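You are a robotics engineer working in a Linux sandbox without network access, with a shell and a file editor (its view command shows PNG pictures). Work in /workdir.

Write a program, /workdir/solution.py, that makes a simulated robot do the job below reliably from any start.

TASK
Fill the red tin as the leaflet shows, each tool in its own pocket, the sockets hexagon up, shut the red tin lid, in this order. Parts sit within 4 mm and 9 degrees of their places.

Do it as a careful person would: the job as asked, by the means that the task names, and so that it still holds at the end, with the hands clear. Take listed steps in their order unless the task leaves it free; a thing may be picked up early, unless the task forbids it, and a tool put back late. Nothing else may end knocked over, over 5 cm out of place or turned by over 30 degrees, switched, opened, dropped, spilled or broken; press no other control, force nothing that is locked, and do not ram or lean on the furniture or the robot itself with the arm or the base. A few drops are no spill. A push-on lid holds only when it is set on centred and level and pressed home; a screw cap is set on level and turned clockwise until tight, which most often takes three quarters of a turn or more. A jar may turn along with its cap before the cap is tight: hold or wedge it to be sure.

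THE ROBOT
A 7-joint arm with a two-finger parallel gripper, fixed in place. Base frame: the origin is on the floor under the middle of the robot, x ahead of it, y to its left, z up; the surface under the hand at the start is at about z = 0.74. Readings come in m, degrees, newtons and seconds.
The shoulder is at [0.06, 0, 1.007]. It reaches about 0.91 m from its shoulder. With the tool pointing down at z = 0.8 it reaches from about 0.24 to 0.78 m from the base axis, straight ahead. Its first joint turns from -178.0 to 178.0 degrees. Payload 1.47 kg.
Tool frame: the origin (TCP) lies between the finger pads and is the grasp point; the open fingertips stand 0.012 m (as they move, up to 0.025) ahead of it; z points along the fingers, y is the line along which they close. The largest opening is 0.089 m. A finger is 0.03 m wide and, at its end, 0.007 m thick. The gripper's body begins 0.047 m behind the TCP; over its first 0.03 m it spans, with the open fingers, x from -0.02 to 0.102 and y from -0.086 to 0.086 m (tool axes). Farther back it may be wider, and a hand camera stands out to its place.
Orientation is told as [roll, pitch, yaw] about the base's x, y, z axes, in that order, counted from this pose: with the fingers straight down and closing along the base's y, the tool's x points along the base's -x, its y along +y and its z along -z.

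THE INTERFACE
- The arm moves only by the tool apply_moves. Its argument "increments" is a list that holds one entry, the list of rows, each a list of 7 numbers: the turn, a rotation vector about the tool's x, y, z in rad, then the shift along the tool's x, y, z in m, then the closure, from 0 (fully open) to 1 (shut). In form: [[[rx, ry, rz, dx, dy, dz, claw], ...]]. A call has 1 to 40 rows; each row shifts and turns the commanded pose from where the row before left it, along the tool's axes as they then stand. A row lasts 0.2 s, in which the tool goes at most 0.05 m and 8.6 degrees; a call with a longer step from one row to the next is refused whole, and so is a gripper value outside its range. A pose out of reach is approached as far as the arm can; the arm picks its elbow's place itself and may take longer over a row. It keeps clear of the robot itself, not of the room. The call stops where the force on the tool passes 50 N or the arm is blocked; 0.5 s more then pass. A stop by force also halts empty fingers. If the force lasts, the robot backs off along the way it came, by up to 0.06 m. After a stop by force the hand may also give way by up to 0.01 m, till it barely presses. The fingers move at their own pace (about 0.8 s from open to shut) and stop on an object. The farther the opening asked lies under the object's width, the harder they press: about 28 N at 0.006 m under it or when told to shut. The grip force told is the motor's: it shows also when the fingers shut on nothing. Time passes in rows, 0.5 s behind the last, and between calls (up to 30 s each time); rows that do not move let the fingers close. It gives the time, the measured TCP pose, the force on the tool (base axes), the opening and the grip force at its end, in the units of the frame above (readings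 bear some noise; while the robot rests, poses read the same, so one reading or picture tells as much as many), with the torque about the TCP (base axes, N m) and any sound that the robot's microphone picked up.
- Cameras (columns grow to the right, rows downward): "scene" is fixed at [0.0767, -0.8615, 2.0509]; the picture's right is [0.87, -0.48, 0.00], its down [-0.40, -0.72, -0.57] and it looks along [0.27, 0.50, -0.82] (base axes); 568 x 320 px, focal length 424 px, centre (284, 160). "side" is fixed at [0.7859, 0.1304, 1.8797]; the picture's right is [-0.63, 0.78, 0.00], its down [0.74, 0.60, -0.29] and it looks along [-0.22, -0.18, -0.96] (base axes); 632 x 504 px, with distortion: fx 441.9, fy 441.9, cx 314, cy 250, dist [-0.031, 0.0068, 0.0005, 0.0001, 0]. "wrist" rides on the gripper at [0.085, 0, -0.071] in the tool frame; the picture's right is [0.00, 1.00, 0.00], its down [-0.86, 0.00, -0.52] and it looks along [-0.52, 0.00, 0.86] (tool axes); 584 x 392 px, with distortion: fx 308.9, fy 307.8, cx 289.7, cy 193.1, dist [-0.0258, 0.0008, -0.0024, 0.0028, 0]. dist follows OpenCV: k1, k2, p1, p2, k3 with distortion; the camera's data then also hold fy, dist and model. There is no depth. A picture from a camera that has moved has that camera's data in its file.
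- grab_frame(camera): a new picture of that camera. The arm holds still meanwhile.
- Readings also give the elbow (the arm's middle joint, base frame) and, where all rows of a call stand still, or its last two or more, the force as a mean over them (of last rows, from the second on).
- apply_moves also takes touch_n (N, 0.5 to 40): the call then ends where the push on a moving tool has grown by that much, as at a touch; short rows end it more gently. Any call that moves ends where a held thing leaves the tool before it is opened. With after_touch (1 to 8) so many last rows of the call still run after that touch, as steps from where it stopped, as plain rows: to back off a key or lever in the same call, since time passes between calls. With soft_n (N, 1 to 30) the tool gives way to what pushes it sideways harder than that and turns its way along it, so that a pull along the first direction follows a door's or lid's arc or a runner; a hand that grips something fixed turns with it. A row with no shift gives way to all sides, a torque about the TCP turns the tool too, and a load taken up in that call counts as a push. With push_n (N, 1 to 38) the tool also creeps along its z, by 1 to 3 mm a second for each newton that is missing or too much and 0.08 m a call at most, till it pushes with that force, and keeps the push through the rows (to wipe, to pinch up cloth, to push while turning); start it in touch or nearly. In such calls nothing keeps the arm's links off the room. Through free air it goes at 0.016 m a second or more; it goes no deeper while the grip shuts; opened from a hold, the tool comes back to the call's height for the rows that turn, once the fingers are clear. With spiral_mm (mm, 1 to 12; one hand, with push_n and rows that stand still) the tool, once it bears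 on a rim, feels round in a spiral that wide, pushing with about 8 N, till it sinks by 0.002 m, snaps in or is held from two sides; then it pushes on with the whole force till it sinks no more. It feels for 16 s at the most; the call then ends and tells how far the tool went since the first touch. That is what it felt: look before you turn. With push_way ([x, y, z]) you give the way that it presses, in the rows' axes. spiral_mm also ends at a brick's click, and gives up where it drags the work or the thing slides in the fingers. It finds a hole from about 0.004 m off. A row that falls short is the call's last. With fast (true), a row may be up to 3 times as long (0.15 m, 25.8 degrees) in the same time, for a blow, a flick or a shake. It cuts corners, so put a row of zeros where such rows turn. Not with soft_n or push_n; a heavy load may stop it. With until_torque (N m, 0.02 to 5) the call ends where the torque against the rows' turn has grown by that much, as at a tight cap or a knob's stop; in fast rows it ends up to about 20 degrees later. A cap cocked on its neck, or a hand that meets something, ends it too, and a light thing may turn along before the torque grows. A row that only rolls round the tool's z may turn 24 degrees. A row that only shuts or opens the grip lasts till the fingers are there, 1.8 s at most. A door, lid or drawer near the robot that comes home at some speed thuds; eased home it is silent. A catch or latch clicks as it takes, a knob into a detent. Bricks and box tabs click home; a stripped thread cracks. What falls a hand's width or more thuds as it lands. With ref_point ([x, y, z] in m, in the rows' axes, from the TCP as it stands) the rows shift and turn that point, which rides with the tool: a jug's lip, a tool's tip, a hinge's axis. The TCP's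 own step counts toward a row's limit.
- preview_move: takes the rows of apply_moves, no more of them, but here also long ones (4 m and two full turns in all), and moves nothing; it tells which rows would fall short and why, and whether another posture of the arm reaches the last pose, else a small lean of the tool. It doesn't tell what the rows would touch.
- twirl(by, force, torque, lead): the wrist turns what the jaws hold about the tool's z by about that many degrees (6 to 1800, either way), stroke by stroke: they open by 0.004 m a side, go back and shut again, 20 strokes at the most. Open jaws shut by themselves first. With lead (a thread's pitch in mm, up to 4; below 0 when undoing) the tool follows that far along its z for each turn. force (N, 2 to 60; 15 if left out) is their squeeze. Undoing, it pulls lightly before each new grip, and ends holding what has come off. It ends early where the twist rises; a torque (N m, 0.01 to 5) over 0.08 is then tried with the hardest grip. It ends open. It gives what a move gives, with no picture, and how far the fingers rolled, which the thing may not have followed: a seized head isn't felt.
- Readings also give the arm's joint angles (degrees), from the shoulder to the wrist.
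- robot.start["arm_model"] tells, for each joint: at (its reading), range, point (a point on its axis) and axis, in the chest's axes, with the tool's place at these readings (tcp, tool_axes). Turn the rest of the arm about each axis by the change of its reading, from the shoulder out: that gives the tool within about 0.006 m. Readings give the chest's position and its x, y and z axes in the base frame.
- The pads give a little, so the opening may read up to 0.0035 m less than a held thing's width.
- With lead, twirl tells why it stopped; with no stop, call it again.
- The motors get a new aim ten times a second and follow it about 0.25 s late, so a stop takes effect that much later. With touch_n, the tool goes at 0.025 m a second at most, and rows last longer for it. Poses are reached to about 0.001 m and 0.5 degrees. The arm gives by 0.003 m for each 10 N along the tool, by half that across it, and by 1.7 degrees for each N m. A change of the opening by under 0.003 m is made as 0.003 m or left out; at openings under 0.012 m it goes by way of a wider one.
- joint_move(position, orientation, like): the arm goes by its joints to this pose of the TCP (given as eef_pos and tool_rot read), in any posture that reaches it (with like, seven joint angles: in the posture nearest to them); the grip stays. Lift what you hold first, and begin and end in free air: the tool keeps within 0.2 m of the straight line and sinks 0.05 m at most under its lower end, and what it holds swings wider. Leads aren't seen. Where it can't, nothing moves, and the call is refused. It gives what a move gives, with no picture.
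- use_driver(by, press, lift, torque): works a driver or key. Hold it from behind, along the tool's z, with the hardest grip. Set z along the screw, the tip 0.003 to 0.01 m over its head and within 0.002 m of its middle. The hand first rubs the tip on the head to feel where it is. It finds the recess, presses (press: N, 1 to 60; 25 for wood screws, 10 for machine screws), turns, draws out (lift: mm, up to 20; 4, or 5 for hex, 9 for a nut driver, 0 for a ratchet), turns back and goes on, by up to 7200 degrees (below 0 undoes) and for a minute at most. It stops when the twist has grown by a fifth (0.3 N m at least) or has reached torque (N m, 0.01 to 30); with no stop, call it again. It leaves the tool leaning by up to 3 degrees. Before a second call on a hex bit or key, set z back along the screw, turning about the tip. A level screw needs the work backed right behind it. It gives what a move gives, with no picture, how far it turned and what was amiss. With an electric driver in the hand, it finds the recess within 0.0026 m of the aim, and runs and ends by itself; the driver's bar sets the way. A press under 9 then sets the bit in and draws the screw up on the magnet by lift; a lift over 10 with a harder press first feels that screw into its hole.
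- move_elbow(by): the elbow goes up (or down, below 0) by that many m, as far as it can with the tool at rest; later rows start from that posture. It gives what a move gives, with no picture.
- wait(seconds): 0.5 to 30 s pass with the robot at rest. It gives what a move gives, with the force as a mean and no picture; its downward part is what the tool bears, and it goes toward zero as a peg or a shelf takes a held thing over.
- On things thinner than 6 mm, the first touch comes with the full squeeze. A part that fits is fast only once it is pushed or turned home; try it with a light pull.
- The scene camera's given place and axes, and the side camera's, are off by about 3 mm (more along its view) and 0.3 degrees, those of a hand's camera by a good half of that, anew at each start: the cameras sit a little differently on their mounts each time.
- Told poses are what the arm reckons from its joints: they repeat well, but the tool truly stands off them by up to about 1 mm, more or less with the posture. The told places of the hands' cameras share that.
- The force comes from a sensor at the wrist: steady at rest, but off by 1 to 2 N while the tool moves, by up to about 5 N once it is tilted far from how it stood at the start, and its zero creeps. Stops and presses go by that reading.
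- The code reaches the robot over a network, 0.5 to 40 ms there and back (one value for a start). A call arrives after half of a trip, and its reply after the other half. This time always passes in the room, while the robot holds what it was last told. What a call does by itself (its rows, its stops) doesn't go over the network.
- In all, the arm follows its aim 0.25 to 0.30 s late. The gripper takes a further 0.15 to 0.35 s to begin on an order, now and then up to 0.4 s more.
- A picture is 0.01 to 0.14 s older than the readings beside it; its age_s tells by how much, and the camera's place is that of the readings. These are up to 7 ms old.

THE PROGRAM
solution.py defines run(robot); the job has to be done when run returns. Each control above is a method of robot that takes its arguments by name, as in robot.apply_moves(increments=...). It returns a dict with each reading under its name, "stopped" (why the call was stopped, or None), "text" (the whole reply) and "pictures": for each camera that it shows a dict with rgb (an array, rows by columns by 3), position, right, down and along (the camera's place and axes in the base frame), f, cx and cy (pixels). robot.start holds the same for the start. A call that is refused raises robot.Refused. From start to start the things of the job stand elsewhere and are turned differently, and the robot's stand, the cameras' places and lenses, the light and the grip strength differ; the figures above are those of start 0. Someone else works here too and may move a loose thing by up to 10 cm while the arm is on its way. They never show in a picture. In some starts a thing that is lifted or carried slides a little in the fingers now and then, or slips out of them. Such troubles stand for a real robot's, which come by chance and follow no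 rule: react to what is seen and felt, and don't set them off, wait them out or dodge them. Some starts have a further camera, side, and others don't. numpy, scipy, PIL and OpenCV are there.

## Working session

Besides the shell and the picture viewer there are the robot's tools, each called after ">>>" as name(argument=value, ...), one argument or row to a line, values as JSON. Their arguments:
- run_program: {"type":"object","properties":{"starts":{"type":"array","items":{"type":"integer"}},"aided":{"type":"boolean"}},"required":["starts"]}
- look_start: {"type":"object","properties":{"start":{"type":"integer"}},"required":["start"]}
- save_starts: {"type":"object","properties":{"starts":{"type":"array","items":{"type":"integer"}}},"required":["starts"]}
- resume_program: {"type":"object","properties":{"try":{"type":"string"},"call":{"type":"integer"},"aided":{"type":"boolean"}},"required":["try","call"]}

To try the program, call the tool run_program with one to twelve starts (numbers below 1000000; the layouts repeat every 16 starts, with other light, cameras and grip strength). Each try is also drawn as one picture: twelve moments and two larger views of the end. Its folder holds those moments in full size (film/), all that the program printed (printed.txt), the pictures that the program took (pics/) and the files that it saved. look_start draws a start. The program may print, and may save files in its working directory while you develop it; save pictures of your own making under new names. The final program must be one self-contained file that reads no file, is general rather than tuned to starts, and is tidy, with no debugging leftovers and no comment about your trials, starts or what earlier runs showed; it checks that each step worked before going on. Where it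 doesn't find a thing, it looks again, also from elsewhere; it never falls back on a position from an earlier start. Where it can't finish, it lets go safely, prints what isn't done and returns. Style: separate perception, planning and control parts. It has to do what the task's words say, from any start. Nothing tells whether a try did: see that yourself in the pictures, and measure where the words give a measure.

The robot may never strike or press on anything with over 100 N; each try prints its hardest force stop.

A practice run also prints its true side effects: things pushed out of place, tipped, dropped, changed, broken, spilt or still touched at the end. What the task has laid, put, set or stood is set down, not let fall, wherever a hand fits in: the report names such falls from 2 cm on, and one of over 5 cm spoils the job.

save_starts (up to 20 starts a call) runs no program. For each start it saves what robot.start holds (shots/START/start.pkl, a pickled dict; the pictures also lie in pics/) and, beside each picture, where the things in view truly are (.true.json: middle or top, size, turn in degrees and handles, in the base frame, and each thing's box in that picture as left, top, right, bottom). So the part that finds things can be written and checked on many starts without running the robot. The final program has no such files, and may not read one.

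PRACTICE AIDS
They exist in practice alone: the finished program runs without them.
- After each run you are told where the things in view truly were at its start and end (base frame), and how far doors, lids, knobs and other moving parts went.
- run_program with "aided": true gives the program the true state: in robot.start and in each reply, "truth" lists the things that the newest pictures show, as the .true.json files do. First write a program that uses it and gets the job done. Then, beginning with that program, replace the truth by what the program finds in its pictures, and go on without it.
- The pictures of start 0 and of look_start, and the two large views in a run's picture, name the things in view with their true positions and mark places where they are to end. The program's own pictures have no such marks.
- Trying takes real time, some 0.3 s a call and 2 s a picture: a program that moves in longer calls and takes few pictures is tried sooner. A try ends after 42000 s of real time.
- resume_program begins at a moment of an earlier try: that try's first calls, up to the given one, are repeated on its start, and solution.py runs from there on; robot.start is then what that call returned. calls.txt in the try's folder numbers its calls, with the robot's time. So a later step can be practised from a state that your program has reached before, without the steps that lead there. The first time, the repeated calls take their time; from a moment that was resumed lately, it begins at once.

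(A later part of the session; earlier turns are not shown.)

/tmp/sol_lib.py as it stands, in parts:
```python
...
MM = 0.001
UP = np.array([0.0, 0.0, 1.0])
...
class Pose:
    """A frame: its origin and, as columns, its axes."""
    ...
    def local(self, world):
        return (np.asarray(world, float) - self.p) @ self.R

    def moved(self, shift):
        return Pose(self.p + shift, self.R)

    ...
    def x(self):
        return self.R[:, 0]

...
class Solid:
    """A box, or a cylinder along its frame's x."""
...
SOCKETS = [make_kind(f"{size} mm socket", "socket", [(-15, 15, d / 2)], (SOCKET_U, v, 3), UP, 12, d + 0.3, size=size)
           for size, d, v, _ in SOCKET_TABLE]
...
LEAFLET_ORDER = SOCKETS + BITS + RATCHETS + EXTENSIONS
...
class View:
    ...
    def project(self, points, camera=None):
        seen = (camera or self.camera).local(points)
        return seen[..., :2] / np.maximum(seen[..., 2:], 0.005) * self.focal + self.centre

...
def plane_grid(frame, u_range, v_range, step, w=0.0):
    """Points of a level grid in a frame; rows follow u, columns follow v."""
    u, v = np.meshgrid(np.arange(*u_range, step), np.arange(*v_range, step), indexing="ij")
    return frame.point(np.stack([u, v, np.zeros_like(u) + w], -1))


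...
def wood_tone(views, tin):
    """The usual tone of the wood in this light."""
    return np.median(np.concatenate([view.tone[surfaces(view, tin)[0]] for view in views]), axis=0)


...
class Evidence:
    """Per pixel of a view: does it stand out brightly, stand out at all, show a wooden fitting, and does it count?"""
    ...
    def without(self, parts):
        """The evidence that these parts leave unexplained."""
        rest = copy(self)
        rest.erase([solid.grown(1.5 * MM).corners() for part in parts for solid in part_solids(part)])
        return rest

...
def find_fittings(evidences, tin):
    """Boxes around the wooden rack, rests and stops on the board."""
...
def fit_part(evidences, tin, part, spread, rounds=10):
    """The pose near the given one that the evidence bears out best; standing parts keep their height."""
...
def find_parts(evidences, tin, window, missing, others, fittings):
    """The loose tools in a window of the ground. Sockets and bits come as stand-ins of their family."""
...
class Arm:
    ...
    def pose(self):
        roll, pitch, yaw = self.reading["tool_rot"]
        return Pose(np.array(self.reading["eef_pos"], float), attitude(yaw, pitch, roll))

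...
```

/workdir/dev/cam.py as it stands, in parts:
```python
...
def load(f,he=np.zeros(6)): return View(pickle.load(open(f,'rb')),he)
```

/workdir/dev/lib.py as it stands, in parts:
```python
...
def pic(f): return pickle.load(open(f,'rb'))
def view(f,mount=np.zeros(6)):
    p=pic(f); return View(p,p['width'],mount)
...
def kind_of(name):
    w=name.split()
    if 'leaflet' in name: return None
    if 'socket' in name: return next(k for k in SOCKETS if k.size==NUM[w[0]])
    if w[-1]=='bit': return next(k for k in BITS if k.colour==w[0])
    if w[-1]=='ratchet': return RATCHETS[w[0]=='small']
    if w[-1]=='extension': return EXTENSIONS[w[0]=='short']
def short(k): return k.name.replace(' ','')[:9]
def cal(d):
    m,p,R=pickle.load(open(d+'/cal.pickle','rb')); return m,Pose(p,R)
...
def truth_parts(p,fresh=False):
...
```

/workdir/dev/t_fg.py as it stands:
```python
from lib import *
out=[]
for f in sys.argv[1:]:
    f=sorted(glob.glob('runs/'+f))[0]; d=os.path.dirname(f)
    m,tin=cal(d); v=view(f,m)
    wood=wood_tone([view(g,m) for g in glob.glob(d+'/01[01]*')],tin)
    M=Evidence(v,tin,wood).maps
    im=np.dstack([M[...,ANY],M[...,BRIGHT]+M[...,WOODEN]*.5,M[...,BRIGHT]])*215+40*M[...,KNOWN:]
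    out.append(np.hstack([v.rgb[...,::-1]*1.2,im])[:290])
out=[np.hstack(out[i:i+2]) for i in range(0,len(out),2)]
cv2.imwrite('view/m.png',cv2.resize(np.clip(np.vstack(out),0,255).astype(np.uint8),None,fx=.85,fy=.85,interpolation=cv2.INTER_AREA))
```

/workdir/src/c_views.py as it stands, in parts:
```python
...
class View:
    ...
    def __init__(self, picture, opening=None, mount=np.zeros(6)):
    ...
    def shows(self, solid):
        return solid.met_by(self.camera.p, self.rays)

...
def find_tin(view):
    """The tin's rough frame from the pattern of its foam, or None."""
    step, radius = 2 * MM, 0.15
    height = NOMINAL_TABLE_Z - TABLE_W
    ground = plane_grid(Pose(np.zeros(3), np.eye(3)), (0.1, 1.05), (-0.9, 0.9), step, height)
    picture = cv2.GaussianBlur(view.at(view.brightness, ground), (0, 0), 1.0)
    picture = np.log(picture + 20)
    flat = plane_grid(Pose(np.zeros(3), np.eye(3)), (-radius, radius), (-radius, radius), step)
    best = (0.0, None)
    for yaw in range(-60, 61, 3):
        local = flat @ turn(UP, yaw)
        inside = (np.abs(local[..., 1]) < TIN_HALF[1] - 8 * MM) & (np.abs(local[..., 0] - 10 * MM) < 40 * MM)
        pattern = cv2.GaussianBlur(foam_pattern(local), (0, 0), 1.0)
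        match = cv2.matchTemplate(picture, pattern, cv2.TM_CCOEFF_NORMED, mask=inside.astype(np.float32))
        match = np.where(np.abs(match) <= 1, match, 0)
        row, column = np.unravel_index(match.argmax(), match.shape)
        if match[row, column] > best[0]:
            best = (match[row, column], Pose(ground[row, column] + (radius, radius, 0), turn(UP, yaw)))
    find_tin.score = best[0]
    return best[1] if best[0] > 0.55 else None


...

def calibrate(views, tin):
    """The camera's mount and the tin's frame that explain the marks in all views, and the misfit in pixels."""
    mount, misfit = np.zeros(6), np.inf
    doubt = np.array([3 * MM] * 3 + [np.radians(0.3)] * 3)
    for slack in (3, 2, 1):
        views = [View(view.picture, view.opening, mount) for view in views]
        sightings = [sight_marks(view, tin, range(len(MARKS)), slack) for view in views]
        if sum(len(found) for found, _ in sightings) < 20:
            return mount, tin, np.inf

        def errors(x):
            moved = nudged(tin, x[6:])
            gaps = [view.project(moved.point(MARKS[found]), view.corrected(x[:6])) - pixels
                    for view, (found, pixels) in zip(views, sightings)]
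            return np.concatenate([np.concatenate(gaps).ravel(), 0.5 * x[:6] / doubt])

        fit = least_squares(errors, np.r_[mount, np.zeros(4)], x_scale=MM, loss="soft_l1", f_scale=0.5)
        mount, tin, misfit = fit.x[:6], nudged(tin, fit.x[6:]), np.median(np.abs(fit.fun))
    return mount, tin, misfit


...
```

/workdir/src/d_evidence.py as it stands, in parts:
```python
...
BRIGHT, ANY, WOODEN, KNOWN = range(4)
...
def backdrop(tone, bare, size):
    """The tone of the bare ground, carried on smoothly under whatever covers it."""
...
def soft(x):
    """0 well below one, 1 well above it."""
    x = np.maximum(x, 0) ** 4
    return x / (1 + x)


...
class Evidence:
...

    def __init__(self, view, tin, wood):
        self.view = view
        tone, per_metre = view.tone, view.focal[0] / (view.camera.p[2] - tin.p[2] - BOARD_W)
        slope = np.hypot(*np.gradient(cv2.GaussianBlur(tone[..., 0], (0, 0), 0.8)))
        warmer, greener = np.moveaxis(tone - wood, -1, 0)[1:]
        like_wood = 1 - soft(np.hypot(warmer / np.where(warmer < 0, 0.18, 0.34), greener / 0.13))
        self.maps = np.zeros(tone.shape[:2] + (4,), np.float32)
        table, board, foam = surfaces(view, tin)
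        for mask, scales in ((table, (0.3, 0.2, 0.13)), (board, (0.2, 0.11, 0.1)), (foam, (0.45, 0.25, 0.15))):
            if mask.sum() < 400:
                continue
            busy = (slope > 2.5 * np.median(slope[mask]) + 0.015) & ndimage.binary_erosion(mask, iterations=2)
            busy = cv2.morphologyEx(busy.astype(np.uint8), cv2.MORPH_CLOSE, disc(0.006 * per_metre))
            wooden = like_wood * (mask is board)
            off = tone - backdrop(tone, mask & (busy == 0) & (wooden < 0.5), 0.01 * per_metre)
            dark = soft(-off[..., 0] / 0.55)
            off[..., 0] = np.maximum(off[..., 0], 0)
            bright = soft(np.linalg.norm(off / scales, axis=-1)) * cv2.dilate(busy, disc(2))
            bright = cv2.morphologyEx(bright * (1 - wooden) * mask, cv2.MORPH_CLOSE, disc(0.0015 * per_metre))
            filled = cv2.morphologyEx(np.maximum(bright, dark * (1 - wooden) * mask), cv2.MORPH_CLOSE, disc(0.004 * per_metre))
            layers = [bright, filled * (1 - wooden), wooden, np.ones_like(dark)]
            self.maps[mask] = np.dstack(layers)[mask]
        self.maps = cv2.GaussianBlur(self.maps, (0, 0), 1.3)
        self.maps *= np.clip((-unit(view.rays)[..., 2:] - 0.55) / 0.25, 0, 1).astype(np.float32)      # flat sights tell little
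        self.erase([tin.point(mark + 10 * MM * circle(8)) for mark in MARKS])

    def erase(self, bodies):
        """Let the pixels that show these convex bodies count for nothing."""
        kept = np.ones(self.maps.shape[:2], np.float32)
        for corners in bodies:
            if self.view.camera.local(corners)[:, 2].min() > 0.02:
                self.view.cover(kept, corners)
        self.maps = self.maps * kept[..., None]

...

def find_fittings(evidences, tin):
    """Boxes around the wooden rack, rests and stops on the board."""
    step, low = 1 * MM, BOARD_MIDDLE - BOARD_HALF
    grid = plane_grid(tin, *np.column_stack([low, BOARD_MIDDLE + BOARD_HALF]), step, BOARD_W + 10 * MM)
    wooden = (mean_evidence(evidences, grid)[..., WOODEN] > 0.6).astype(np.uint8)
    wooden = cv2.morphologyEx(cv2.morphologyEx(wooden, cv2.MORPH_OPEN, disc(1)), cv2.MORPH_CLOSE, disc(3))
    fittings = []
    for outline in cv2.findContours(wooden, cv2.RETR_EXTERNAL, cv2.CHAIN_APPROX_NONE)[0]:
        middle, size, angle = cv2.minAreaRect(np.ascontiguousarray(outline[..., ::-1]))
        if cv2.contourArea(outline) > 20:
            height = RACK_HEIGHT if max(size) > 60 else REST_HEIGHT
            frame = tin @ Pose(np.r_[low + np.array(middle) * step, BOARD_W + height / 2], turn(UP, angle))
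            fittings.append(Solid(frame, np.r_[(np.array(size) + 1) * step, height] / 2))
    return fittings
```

View /workdir/view/m.png

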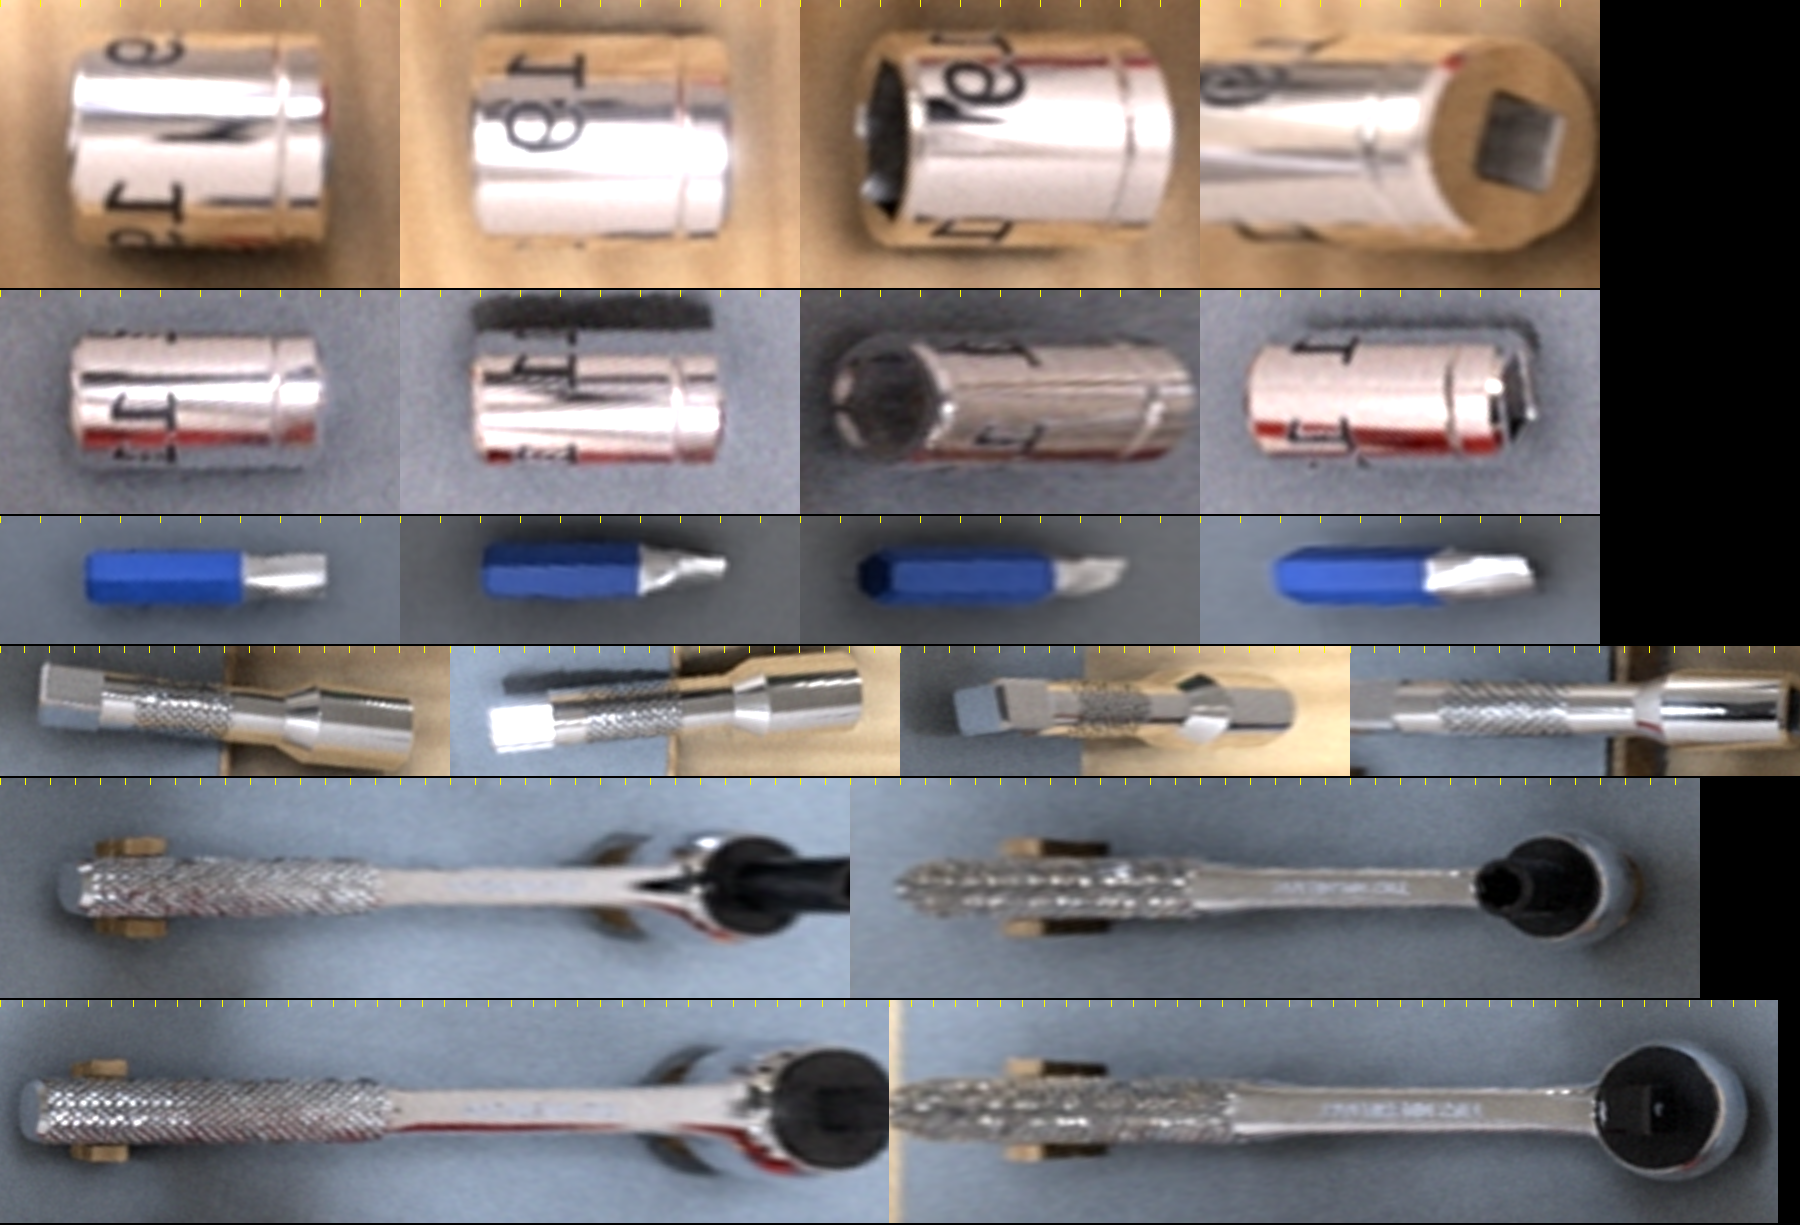

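```bash
cd /workdir && cat > dev/t_w.py <<'E'
from lib import *
import re
for d in sorted(glob.glob('runs/01[234]*')):
    W={}
    for l in open(d+'/log.txt'):
        m=re.match(r'## (\d+)mmsocke pick.* w ([\d.]+) ',l)
        if m: W[int(m[1])]=float(m[2])
    print(d[-2:],np.array([W.get(k.size,np.nan)-k.radius*2e3 for k in SOCKETS]))
E
python3 dev/t_w.py; grep -n -A9 "pic.*17mmsocke_grip" runs/014_start46/log.txt | cut -c1-220 | head -12
cat > dev/t_ridge.py <<'E'
from lib import *
rho,data=pickle.load(open('/tmp/prof.pkl','rb'))
def ridge(x,sig,mode):
    g=x['rgb'].mean(2); ok=x['free'].min(1)>0.5 if False else x['free'][:,np.abs(rho-x['R']).argmin()]>0.5
    g=g[ok]
    s=max(sig*x['px'],0.3e-3)/1e-4
    if mode=='log': g=np.log(g+20)
    r=-ndimage.gaussian_filter1d(g,s,axis=1,order=2)*s*s
    if mode=='sqrt': r=r/(ndimage.gaussian_filter1d(g,s,axis=1)+30); r=r/np.sqrt(np.abs(r)+0.02)
    p=r.mean(0); w=np.abs(rho-(x['R']-0.0011))<0.0013
    i=np.flatnonzero(w)[p[w].argmax()]
    a,b,c=p[i-1:i+2]; return (rho[i]+1e-4*0.5*(a-c)/(a-2*b+c))*2e3
for mode in('lin','log','sqrt'):
  for sig in (0.7,1.2):
    D=[(x['run'],x['size'],x['tag'],ridge(x,sig,mode)) for x in data]
    print(mode,sig)
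    for tag in ('look','hover'):
        print('  ',tag,' '.join('%d: %.2f±%.2f'%(s,np.median(v),np.std(v)) for s in (10,11,12,13,14,15,17,19,22) for v in [[d[3] for d in D if d[1]==s and d[2]==tag]]))
E
python3 dev/t_ridge.py
```

```text
40 [ 0.4 -0.2  0.3 -0.3 -0.1  0.1  0.1  0.3  0.1]
41 [ 0.4 -0.2  0.3 -0.3  0.4  0.1  0.1  0.3 -0.2]
42 [ 0.3  0.4  0.2  nan  0.3  0.  -0.2  0.2  0.2]
43 [ 0.3 -0.1  0.2  0.2 -0.2  nan  0.3  nan -0.2]
44 [-0.1  nan  0.3 -0.2  0.3  0.   0.2  0.2  0.2]
45 [-0.2  0.4  0.2  0.2  0.3  nan  nan  0.2  0.2]
46 [-0.3  0.1  0.3  0.4 -0.3  0.1 -0.2 -0.4  0.1]
47 [-0.1 -0.1  0.3  0.2  0.3  0.1  0.2 -0.2  0.1]
48 [ 0.2  0.3  0.3  0.2  0.4  nan -0.2  nan  0.3]
49 [-0.1 -0.3 -0.1  0.3  nan -0.2 -0.3  nan  0.1]
50 [-0.2 -0.2  0.4  0.2  0.1 -0.1  nan  0.3  0.4]
51 [ 0.3  nan -0.1  0.3  0.2  0.   0.3  0.3  0.1]
77:75 pic 30 17mmsocke_grip
78-76 apply 5  t 114.3 [0.4591, 0.0497, 0.8236] [0.1, 0.0, 90.0] F [0.2, 0.3, -0.5] T [-0.04, 0.04, 0.0] w 0.024 21.7 [3, 1, 4, 142, 0, 37, 97]  {'mean force': [0.1, 0.29, -0.24]}
79-77 apply 13  t 117.5 [0.6117, -0.1357, 0.8178] [-0.1, 0.2, 89.5] F [0.1, 0.2, -0.2] T [-0.02, 0.01, 0.01] w 0.024 22.1 [-12, 29, -1, 104, 1, 47, 76]  {'mean force': [0.12, -0.07, -0.65]}
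80-78 pic 31 17mmsocke_seat
81-79 apply 3  t 118.7 [0.6128, -0.1349, 0.8132] [-0.2, 0.2, 89.5] F [0.0, 0.2, -0.1] T [-0.04, 0.0, 0.0] w 0.024 22.1 [-12, 29, -1, 104, 1, 47, 76]  {'mean force': [0.03, 0.23, -0.25]}
82-80 apply 7 {'touch_n': 3} t 120.7 [0.6126, -0.1353, 0.7987] [-0.2, 0.2, 89.5] F [-0.2, 0.1, 0.7] T [0.0, 0.0, 0.0] w 0.024 22.2 [-12, 31, -2, 104, 1, 45, 76] stopped in row 7: the force on the tool changed by as much 
83-81 apply 1  t 121.9 [0.6126, -0.1353, 0.7986] [-0.2, 0.2, 89.5] F [-0.2, 0.1, 0.4] T [-0.01, -0.02, 0.0] w 0.0282 0.1 [-12, 31, -2, 104, 1, 45, 76]  {'mean force': [-0.02, 0.01, 0.5]}
84-82 apply 5  t 123.4 [0.6129, -0.1354, 0.8339] [-0.2, 0.2, 89.5] F [-0.1, -0.1, 0.4] T [0.02, -0.01, -0.01] w 0.0282 0.1 [-12, 27, -2, 103, 1, 49, 76]  {'mean force': [-0.1, -0.08, 0.45]}
85-83 pic 32 17mmsocke_done
86-## 17mmsocke pick [90.  0.  0.] place [90.  0.  0.] left 0.0 w 24.0 slid [-0.5 -0.7 -0.1] tin [-0.2  0.3 -0.2] left 3.0 end [0.2 0.3 1.1] 26.0 0  J3 -1.8
lin 0.7
   look 10: 13.35±0.68 11: 14.56±0.50 12: 15.63±0.53 13: 16.75±0.15 14: 18.16±0.60 15: 19.54±0.92 17: 21.86±0.73 19: 24.29±0.83 22: 28.11±0.17
   hover 10: 13.11±0.22 11: 14.66±0.21 12: 15.50±0.37 13: 16.77±0.18 14: 18.21±0.20 15: 19.43±0.22 17: 21.72±0.36 19: 24.19±0.20 22: 27.74±0.33
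lin 1.2
   look 10: 13.50±0.39 11: 14.49±0.48 12: 15.56±0.45 13: 16.59±0.15 14: 17.97±0.33 15: 19.20±0.80 17: 21.58±0.62 19: 24.11±0.76 22: 27.85±0.24
   hover 10: 13.49±0.04 11: 14.54±0.15 12: 15.51±0.16 13: 16.68±0.09 14: 17.98±0.19 15: 19.20±0.15 17: 21.53±0.30 19: 24.02±0.26 22: 27.56±0.27
log 0.7
   look 10: 12.75±0.74 11: 14.48±0.60 12: 15.62±0.63 13: 16.78±0.23 14: 18.31±0.61 15: 19.68±0.92 17: 21.95±0.70 19: 24.40±0.21 22: 28.27±0.17
   hover 10: 12.69±0.21 11: 14.09±0.61 12: 15.27±0.45 13: 16.84±0.26 14: 18.35±0.25 15: 19.58±0.18 17: 21.92±0.41 19: 24.42±0.18 22: 27.97±0.40
log 1.2
   look 10: 13.36±0.45 11: 14.45±0.51 12: 15.54±0.48 13: 16.56±0.16 14: 18.00±0.33 15: 19.36±0.85 17: 21.65±0.66 19: 24.18±1.53 22: 28.01±0.24
   hover 10: 13.29±0.11 11: 14.47±0.26 12: 15.42±0.14 13: 16.66±0.13 14: 17.97±0.22 15: 19.26±0.10 17: 21.64±0.32 19: 24.12±0.21 22: 27.73±0.29
sqrt 0.7
   look 10: 13.31±0.83 11: 14.56±0.55 12: 15.65±0.52 13: 16.82±0.20 14: 18.27±0.38 15: 19.63±0.89 17: 21.97±0.70 19: 24.38±0.22 22: 28.18±0.15
   hover 10: 13.05±0.26 11: 14.74±0.28 12: 15.43±0.32 13: 16.80±0.20 14: 18.29±0.21 15: 19.47±0.24 17: 21.79±0.39 19: 24.28±0.17 22: 27.84±0.44
sqrt 1.2
   look 10: 13.43±0.52 11: 14.45±0.49 12: 15.55±0.43 13: 16.56±0.26 14: 18.01±0.39 15: 19.38±0.81 17: 21.72±0.72 19: 24.15±1.49 22: 27.99±0.28
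   hover 10: 13.45±0.06 11: 14.53±0.25 12: 15.46±0.15 13: 16.68±0.13 14: 18.04±0.26 15: 19.29±0.12 17: 21.63±0.31 19: 24.12±0.26 22: 27.60±0.34
```

```bash
cd /workdir && cat >> dev/t_ridge.py <<'E'
print()
N={10:13.5,11:14.5,12:15.55,13:16.6,14:18.0,15:19.2,17:21.55,19:24.1,22:27.8}
E=np.array([ridge(x,1.2,'lin')-N[x['size']] for x in data]); 
for tag in ('look','hover','grip'):
    e=E[[x['tag']==tag for x in data]]; print(tag,len(e),np.percentile(e,[1,5,25,50,75,95,99]))
ims=[]
for x,e in zip(data,E):
    if abs(e)>0.5 and x['tag']!='grip':
        print(x['run'],x['size'],x['tag'],'%.2f px %.2f lean %.0f'%(e,x['px']*1e3,x['lean']))
E
python3 dev/t_ridge.py | tail -n +19
```

```text
look 209 [-2.58 -0.64 -0.15  0.    0.14  0.67  1.08]
hover 101 [-0.69 -0.54 -0.1  -0.    0.07  0.24  0.33]
grip 99 [-1.31 -0.52 -0.16 -0.02  0.08  0.32  0.49]
40 22 look -0.52 px 0.53 lean 23
40 19 look -3.44 px 0.53 lean 22
40 17 look -0.90 px 0.53 lean 22
40 15 look -2.25 px 0.53 lean 22
40 14 look -0.53 px 0.53 lean 23
41 22 look -0.52 px 0.55 lean 22
41 12 look -0.74 px 0.54 lean 23
42 12 look 0.61 px 0.55 lean 23
42 11 look 1.03 px 0.55 lean 23
42 10 look 0.81 px 0.54 lean 23
43 17 look -2.61 px 0.53 lean 23
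43 11 look -0.71 px 0.53 lean 12
43 10 look 0.62 px 0.53 lean 23
44 17 hover -1.01 px 0.46 lean 37
44 12 look -0.86 px 0.54 lean 23
45 22 hover -0.66 px 0.46 lean 36
46 14 hover 0.56 px 0.46 lean 37
46 12 look 0.65 px 0.54 lean 22
46 11 look 0.95 px 0.54 lean 22
47 15 look -2.99 px 0.54 lean 23
47 12 look 0.97 px 0.54 lean 23
47 11 look 0.95 px 0.54 lean 23
47 10 look 1.25 px 0.54 lean 23
48 22 hover -0.59 px 0.46 lean 36
48 19 look 0.91 px 0.50 lean 10
48 17 look -1.09 px 0.53 lean 22
48 15 look -1.90 px 0.53 lean 22
48 14 look -1.27 px 0.53 lean 22
48 12 look 0.54 px 0.53 lean 22
49 22 hover -0.60 px 0.47 lean 37
49 11 look 1.15 px 0.54 lean 23
50 19 hover -0.69 px 0.57 lean 49
50 14 look -0.54 px 0.53 lean 22
50 10 look 1.08 px 0.53 lean 22
51 22 hover -0.54 px 0.46 lean 35
51 12 look 0.91 px 0.53 lean 22
51 11 look 0.68 px 0.53 lean 22
```

```bash
cd /workdir && cat > dev/t_top2.py <<'E'
from lib import *
rows=[]
for run,sz in ((40,19),(40,15),(42,11),(47,10),(47,12),(48,14),(51,12),(44,12),(45,10),(50,10)):
    d=glob.glob(f'runs/01[234]*{run}')[0]; m,tin=cal(d); k=[s for s in SOCKETS if s.size==sz][0]; row=[]
    for f in (sorted(glob.glob(f'{d}/*{short(k)}_look.pkl'))[-2:]+sorted(glob.glob(f'{d}/*{short(k)}_hover.pkl'))[-1:]):
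        v=view(f,m); top=truth_parts(pic(f))[k].pose.p+UP*.015
        g=plane_grid(Pose(top,np.eye(3)),(-.02,.02),(-.02,.02),.00022)
        row.append(np.clip(cv2.remap(v.rgb,v.project(g).astype(np.float32),None,cv2.INTER_CUBIC)[...,::-1]*1.2,0,255).astype(np.uint8))
    rows.append(np.hstack(row))
cv2.imwrite('view/m.png',np.vstack([np.hstack(rows[i:i+2]) for i in range(0,10,2)]))
E
python3 dev/t_top2.py
```

```text
(no output)
```

View /workdir/view/m.png

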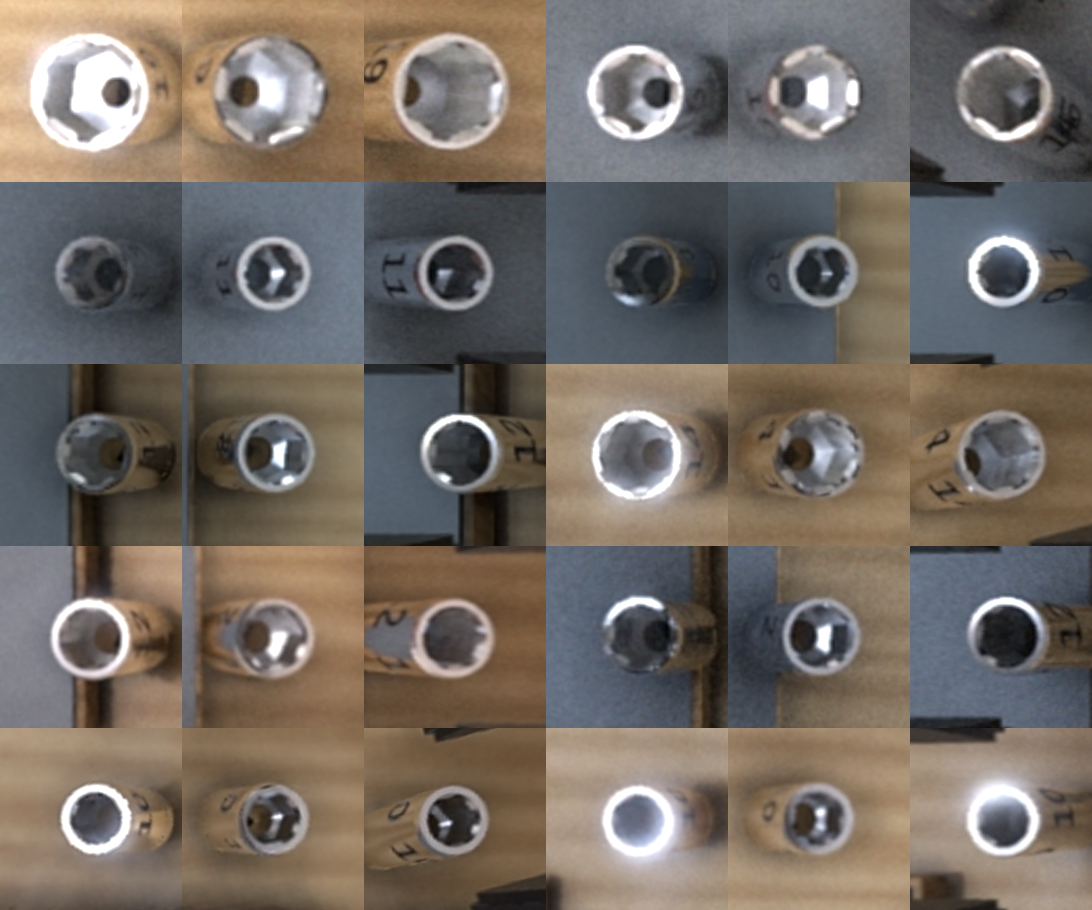

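```bash
cd /workdir && cat > dev/t_close.py <<'E'
from lib import *
import collections
R=collections.defaultdict(list)
for d in sorted(glob.glob('runs/01[234]*')):
    m,tin=cal(d); vs=[view(f,m) for f in sorted(glob.glob(d+'/*_survey.pkl'))[:8]]; wood=wood_tone(vs,tin)
    fit=find_fittings([Evidence(v,tin,wood) for v in vs],tin)
    for k in LEAFLET_ORDER:
        fs=sorted(glob.glob(f'{d}/*{short(k)}_look.pkl'))
        groups=[]
        for f in fs:
            n=int(os.path.basename(f)[:3])
            if groups and groups[-1][-1][0]==n-1: groups[-1].append((n,f))
            else: groups.append([(n,f)])
        for g in groups:
            tp=truth_parts(pic(g[-1][1])); t=tp[k]
            if k.family=='socket' and t.pose.x[2]>0.98: continue
            if np.linalg.norm(truth_parts(pic(g[0][1]))[k].pose.p-t.pose.p)>0.003: continue
            ev=[Evidence(view(f,m),tin,wood) for n,f in g]
            win=tin.local(t.pose.p)[:2,None]+np.array([-.015,.015])
            found=find_parts(ev,tin,win,[k],[p for p in tp.values() if p is not t],fit)
            if not found: print(d[-2:],k.name,'NONE',len(g)); continue
            mt=found[0]; mt=fit_part([e.without([p for p in tp.values() if p is not t]) for e in ev],tin,mt.part,1.5*MM)
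            p=mt.part; e=(t.pose.local(p.pose.p) if not t.standing else p.pose.p-t.pose.p)*1e3; ax=t.pose.R.T@p.pose.x
            tq=[v for n,v in pic(g[-1][1])['truth'].items() if kind_of(n) is k][0]
            if k.family=='bit' and t.standing and p.standing: R['bit'].append([*e,mt.quality,mt.score]); continue
            print(d[-2:],k.name,len(g),'as',p.kind.name[:5],'e',e.round(1),'yaw %.1f pitch %.1f'%(np.degrees(np.arctan2(ax[1],ax[0])),np.degrees(np.arcsin(p.pose.x[2]))),'tilt',tq['tilt'],'w %.1f'%(tin.local(t.pose.p)[2]*1e3),'q %.2f'%mt.quality)
b=np.array(R['bit']); print(len(b),b.mean(0),b.std(0),b.min(0),b.max(0))
E
python3 dev/t_close.py | sort -k2,3 -s
```

```text
49 11 mm socket 4 as 12 mm e [-0.4  0.1 -0.2] yaw 179.7 pitch -0.0 tilt 90 w -8.6 q 0.88
45 12 mm socket 4 as 12 mm e [ 0.5 -0.7 -2. ] yaw 0.4 pitch -0.0 tilt 90 w -18.8 q 0.93
50 12 mm socket 4 as 12 mm e [ 0.5  0.  -0.6] yaw 179.7 pitch 0.0 tilt 90 w -20.2 q 0.85
43 13 mm socket 4 as 12 mm e [ 1.   0.2 -0.8] yaw 2.3 pitch 1.8 tilt 90 w -19.4 q 0.89
45 13 mm socket 4 as 12 mm e [-0.6 -0.6 -2.7] yaw 179.6 pitch 1.1 tilt 90 w -17.8 q 0.84
48 13 mm socket 4 as 12 mm e [-0.4  0.  -0. ] yaw -1.1 pitch 0.1 tilt 90 w -20.5 q 0.87
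49 14 mm socket 4 as 15 mm e [-0.3  0.3  0.6] yaw -0.3 pitch -0.0 tilt 90 w -19.6 q 0.85
44 19 mm socket 4 as 19 mm e [-4.4  1.  -4.8] yaw 0.0 pitch 90.0 tilt 24 w -9.5 q 0.87
51 19 mm socket 4 as 19 mm e [ 0.  -0.3 -0.3] yaw 2.0 pitch -0.0 tilt 90 w -16.3 q 0.89
48 [-0.07  0.14 -0.46  0.67 18.4 ] [0.23 0.49 0.68 0.05 3.91] [-0.43 -1.08 -1.52  0.54  8.61] [ 0.48  1.16  0.7   0.76 25.06]
41 blue bit 2 as red b e [-0.1 -6.1 -8. ] yaw -114.9 pitch -24.9 tilt 0 w -1.0 q 0.55
45 blue bit 4 as red b e [ 0.2 -0.8 -1.5] yaw -0.9 pitch -0.1 tilt 90 w -12.8 q 0.95
41 large ratchet 4 as large e [-0.4  1.  -0.9] yaw -0.1 pitch -0.9 tilt 0 w -5.5 q 0.80
42 large ratchet 4 as large e [-1.1  0.5 -1.5] yaw -0.2 pitch -0.6 tilt 0 w -4.7 q 0.83
43 large ratchet 4 as large e [-0.5  0.6 -2.1] yaw -0.1 pitch -0.5 tilt 0 w -3.9 q 0.83
44 large ratchet 4 as large e [-0.7  0.7 -1.4] yaw -0.2 pitch -1.4 tilt 0 w -4.0 q 0.82
45 large ratchet 4 as large e [-0.   0.7 -3.3] yaw -0.0 pitch -0.5 tilt 0 w -3.3 q 0.84
46 large ratchet 4 as large e [-0.8 -0.4 -2.6] yaw -0.0 pitch -1.0 tilt 0 w -3.4 q 0.83
47 large ratchet 4 as large e [-0.3  1.  -1.5] yaw 0.0 pitch -0.6 tilt 0 w -4.6 q 0.83
48 large ratchet 4 as large e [-1.1  0.5 -1.1] yaw -0.1 pitch -0.2 tilt 0 w -5.0 q 0.84
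49 large ratchet 4 as large e [-0.4  1.  -1.1] yaw -0.2 pitch -0.8 tilt 0 w -5.1 q 0.83
50 large ratchet 4 as large e [-0.3  0.  -1.8] yaw 0.2 pitch -0.7 tilt 0 w -4.7 q 0.82
51 large ratchet 4 as large e [-0.3  0.2 -1.1] yaw -0.1 pitch -0.9 tilt 0 w -4.8 q 0.83
51 large ratchet 4 as large e [-0.3 -0.4 -1.2] yaw 0.5 pitch -0.8 tilt 0 w -4.8 q 0.84
42 long extension 4 as long  e [ 0.6  0.1 -1.6] yaw -0.1 pitch -0.5 tilt 7 w -4.2 q 0.85
43 long extension 4 as long  e [ 0.3  0.  -0.9] yaw -0.3 pitch 1.5 tilt 7 w -21.4 q 0.77
44 long extension 4 as long  e [ 0.7 -0.1 -1.9] yaw -0.1 pitch -0.4 tilt 7 w -3.5 q 0.84
45 long extension 4 as long  e [-0.1  0.  -3.2] yaw -0.0 pitch -0.6 tilt 7 w -2.8 q 0.87
45 long extension 4 as long  e [-0.1 -0.6 -2.8] yaw 0.2 pitch 0.0 tilt 56 w -2.8 q 0.86
46 long extension 4 as long  e [ 0.8  1.  -2.1] yaw -0.1 pitch -0.5 tilt 7 w -2.9 q 0.84
47 long extension 4 as long  e [ 0.4 -0.2 -1. ] yaw -0.1 pitch -0.3 tilt 7 w -4.1 q 0.86
48 long extension 4 as long  e [-0.8  0.7  0.3] yaw -0.0 pitch 1.4 tilt 7 w -22.5 q 0.78
49 long extension 4 as long  e [-0.1 -0.1  0.4] yaw -0.2 pitch 1.4 tilt 7 w -22.6 q 0.77
50 long extension 4 as long  e [ 0.4  0.7 -1.5] yaw 0.2 pitch -0.3 tilt 7 w -4.2 q 0.86
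51 long extension 4 as long  e [ 0.3  0.5 -0.7] yaw -0.0 pitch -0.5 tilt 7 w -4.3 q 0.85
40 red bit NONE 2
41 red bit NONE 2
42 red bit NONE 2
43 red bit NONE 2
44 red bit NONE 2
46 red bit NONE 2
47 red bit NONE 2
48 red bit NONE 2
49 red bit NONE 2
50 red bit NONE 2
51 red bit NONE 2
42 short extension 4 as short e [ 1.1 -0.4  0.2] yaw 0.3 pitch 3.9 tilt 4 w -22.2 q 0.84
44 short extension 4 as short e [-0.2 -0.6 -0.5] yaw -0.3 pitch 4.1 tilt 4 w -21.5 q 0.84
45 short extension 4 as short e [-0.2  0.9 -0.8] yaw -0.1 pitch -8.4 tilt 7 w -14.8 q 0.80
46 short extension 4 as short e [-0.3 -0.2 -3.1] yaw 0.5 pitch -12.5 tilt 18 w -9.9 q 0.74
47 short extension 4 as short e [-0.9 -0.2  0.3] yaw 0.3 pitch 3.1 tilt 4 w -22.1 q 0.85
48 short extension 4 as short e [-0.9  0.3 -0.9] yaw -1.5 pitch -10.1 tilt 109 w -13.5 q 0.80
49 short extension 4 as short e [-4.1 -0.6 -2. ] yaw -0.1 pitch 4.4 tilt 13 w -16.6 q 0.69
50 short extension 4 as short e [-0.1  0.8  0.3] yaw 0.5 pitch 3.4 tilt 4 w -22.2 q 0.77
51 short extension 4 as short e [-0.6  0.5  0. ] yaw 0.3 pitch -10.4 tilt 14 w -14.3 q 0.80
41 small ratchet 3 as small e [ 0.4  1.  -0.7] yaw -0.1 pitch -0.8 tilt 0 w -5.5 q 0.75
42 small ratchet 4 as small e [-0.   0.4 -1.4] yaw -0.2 pitch -0.3 tilt 0 w -4.7 q 0.81
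43 small ratchet 4 as small e [ 0.6  0.3 -2.5] yaw 0.2 pitch -0.3 tilt 0 w -3.9 q 0.79
44 small ratchet 4 as small e [-0.3  0.5 -1. ] yaw -0.3 pitch -1.2 tilt 0 w -4.0 q 0.78
45 small ratchet 4 as small e [ 0.5  0.2 -2.5] yaw 0.3 pitch -0.0 tilt 0 w -3.3 q 0.81
46 small ratchet 4 as small e [-0.3 -0.1 -1.8] yaw -0.0 pitch -0.8 tilt 0 w -3.4 q 0.80
47 small ratchet 4 as small e [ 0.2  0.7 -0.7] yaw 0.2 pitch -0.1 tilt 0 w -4.6 q 0.80
48 small ratchet 4 as small e [ 0.4  0.1 -0.7] yaw 0.1 pitch -0.4 tilt 0 w -5.0 q 0.81
49 small ratchet 4 as small e [ 0.1  0.6 -0.6] yaw -0.0 pitch 0.2 tilt 0 w -5.1 q 0.79
50 small ratchet 4 as small e [ 0.3 -0.2 -1.5] yaw 0.2 pitch -0.3 tilt 0 w -4.7 q 0.81
51 small ratchet 4 as small e [ 0.1 -0.1 -0.8] yaw 0.1 pitch -0.1 tilt 0 w -4.8 q 0.81
41 white bit NONE 2
42 white bit NONE 2
43 white bit NONE 2
44 white bit NONE 2
45 white bit NONE 2
46 white bit NONE 2
47 white bit NONE 2
48 white bit NONE 2
49 white bit NONE 2
50 white bit NONE 2
51 white bit NONE 2
```

```bash
cd /workdir && python3 dev/t_fg.py '014_start46/*redbit_look*' '014_start50/*whitebit_look*' '014_start47/*redbit_hover*' '014_start48/008*'
```

```text
(no output)
```

View /workdir/view/m.png

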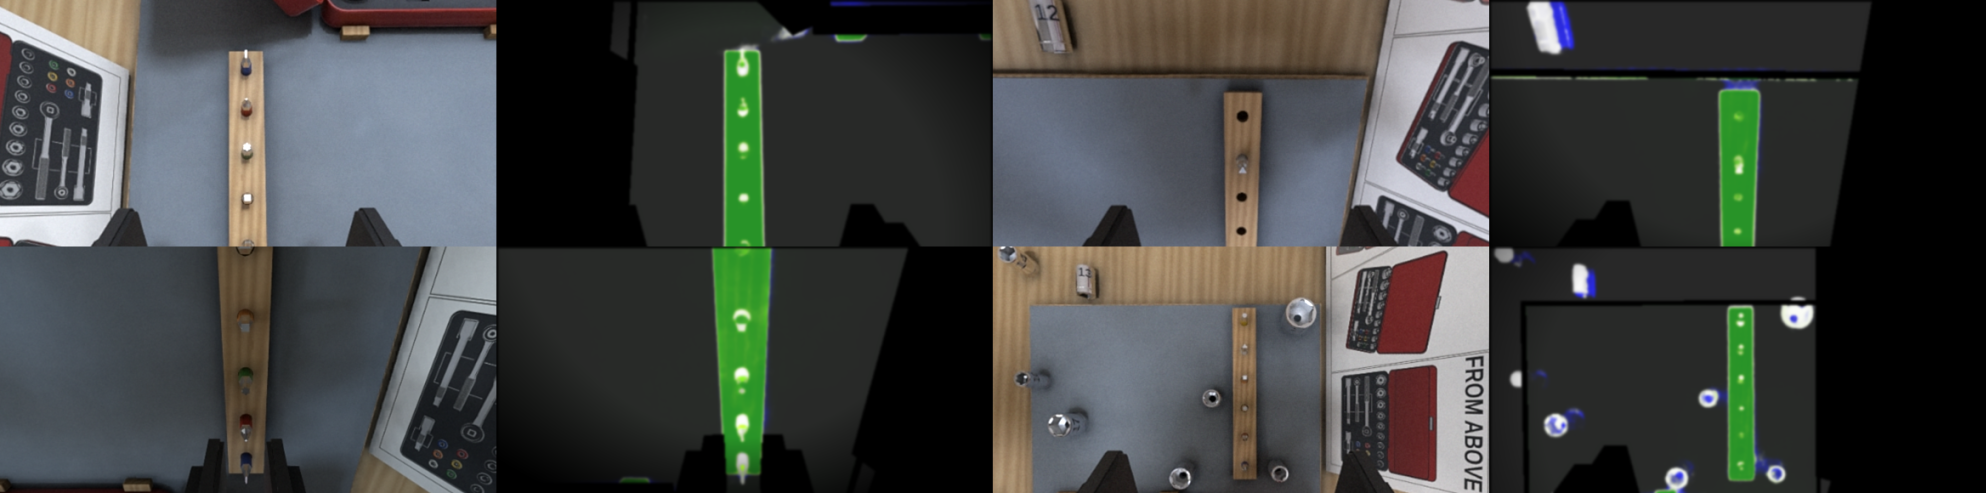

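```bash
cd /workdir && python3 - <<'E'
import re
s=open('src/c_views.py').read()
s=s.replace("    find_tin.score = best[0]\n","")
s=s.replace('''def calibrate(views, tin):
    """The camera's mount and the tin's frame that explain the marks in all views, and the misfit in pixels."""''','''def calibrate(views, tin, height=None):
    """The camera's mount and the tin's frame that explain the marks in all views, and the misfit in pixels.

    `height` is the foam's, once it has been felt.
    """''')
s=s.replace('''            return np.concatenate([np.concatenate(gaps).ravel(), 0.5 * x[:6] / doubt])
''','''            lifted = 0 if height is None else (moved.p[2] - height) / (0.5 * MM)
            return np.r_[np.concatenate(gaps).ravel(), 0.5 * x[:6] / doubt, [lifted] * 20]
''')
open('src/c_views.py','w').write(s)
s=open('src/d_evidence.py').read()
s=s.replace("def __init__(self, view, tin, wood):","def __init__(self, view, tin, wood, fittings=()):")
s=s.replace('''        self.maps = cv2.GaussianBlur(self.maps, (0, 0), 1.3)
''','''        for rack in filter(is_rack, fittings):
            self.mark_rack(rack, board, per_metre)
        self.maps = cv2.GaussianBlur(self.maps, (0, 0), 1.3)
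''')
s=s.replace('''    def erase(self, bodies):''','''    def mark_rack(self, rack, board, per_metre):
        """On the rack's plain top any change of tone stands out, but for its black, empty holes."""
        top = self.view.shows(Solid(rack.frame.moved(UP * rack.half[2]), rack.half * (1, 1, 0) - np.array([2, 2, -0.1]) * MM)) & board
        if top.sum() > 200:
            off = self.view.tone - backdrop(self.view.tone, top, 0.02 * per_metre)
            unlike = soft(np.linalg.norm(off / (0.22, 0.14, 0.09), axis=-1))
            hole = soft(-off[..., 0] / 0.85) * (1 - soft(np.hypot(off[..., 1] / 0.75, off[..., 2] / 0.2)))
            self.maps[top, :WOODEN] = (unlike * (1 - hole))[top, None]

    def erase(self, bodies):''')
s=s.replace('''def find_fittings(''','''def is_rack(fitting):
    return fitting.half.max() > 0.03


def find_fittings(''')
open('src/d_evidence.py','w').write(s)
s=open('dev/t_fg.py').read()
s=s.replace("    M=Evidence(v,tin,wood).maps","    fit=find_fittings([Evidence(view(g,m),tin,wood) for g in glob.glob(d+'/*survey*')],tin); print([(tin.local(f.frame.p)*1e3,f.half*2e3) for f in fit if is_rack(f)])\n    M=Evidence(v,tin,wood,fit).maps")
open('dev/t_fg.py','w').write(s)
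E
python3 dev/t_fg.py '014_start46/*redbit_look*' '014_start50/*whitebit_look*' '014_start47/*redbit_hover*' '014_start48/008*'
```

```text
[(array([137. , 261. , -11.3]), array([183.,  27.,  12.]))]
[(array([135. , 261. , -11.3]), array([183.,  29.,  12.]))]
[(array([134.5, 260.5, -11.3]), array([182.,  30.,  12.]))]
[(array([136.5, 261. , -11.3]), array([183.,  28.,  12.]))]
```

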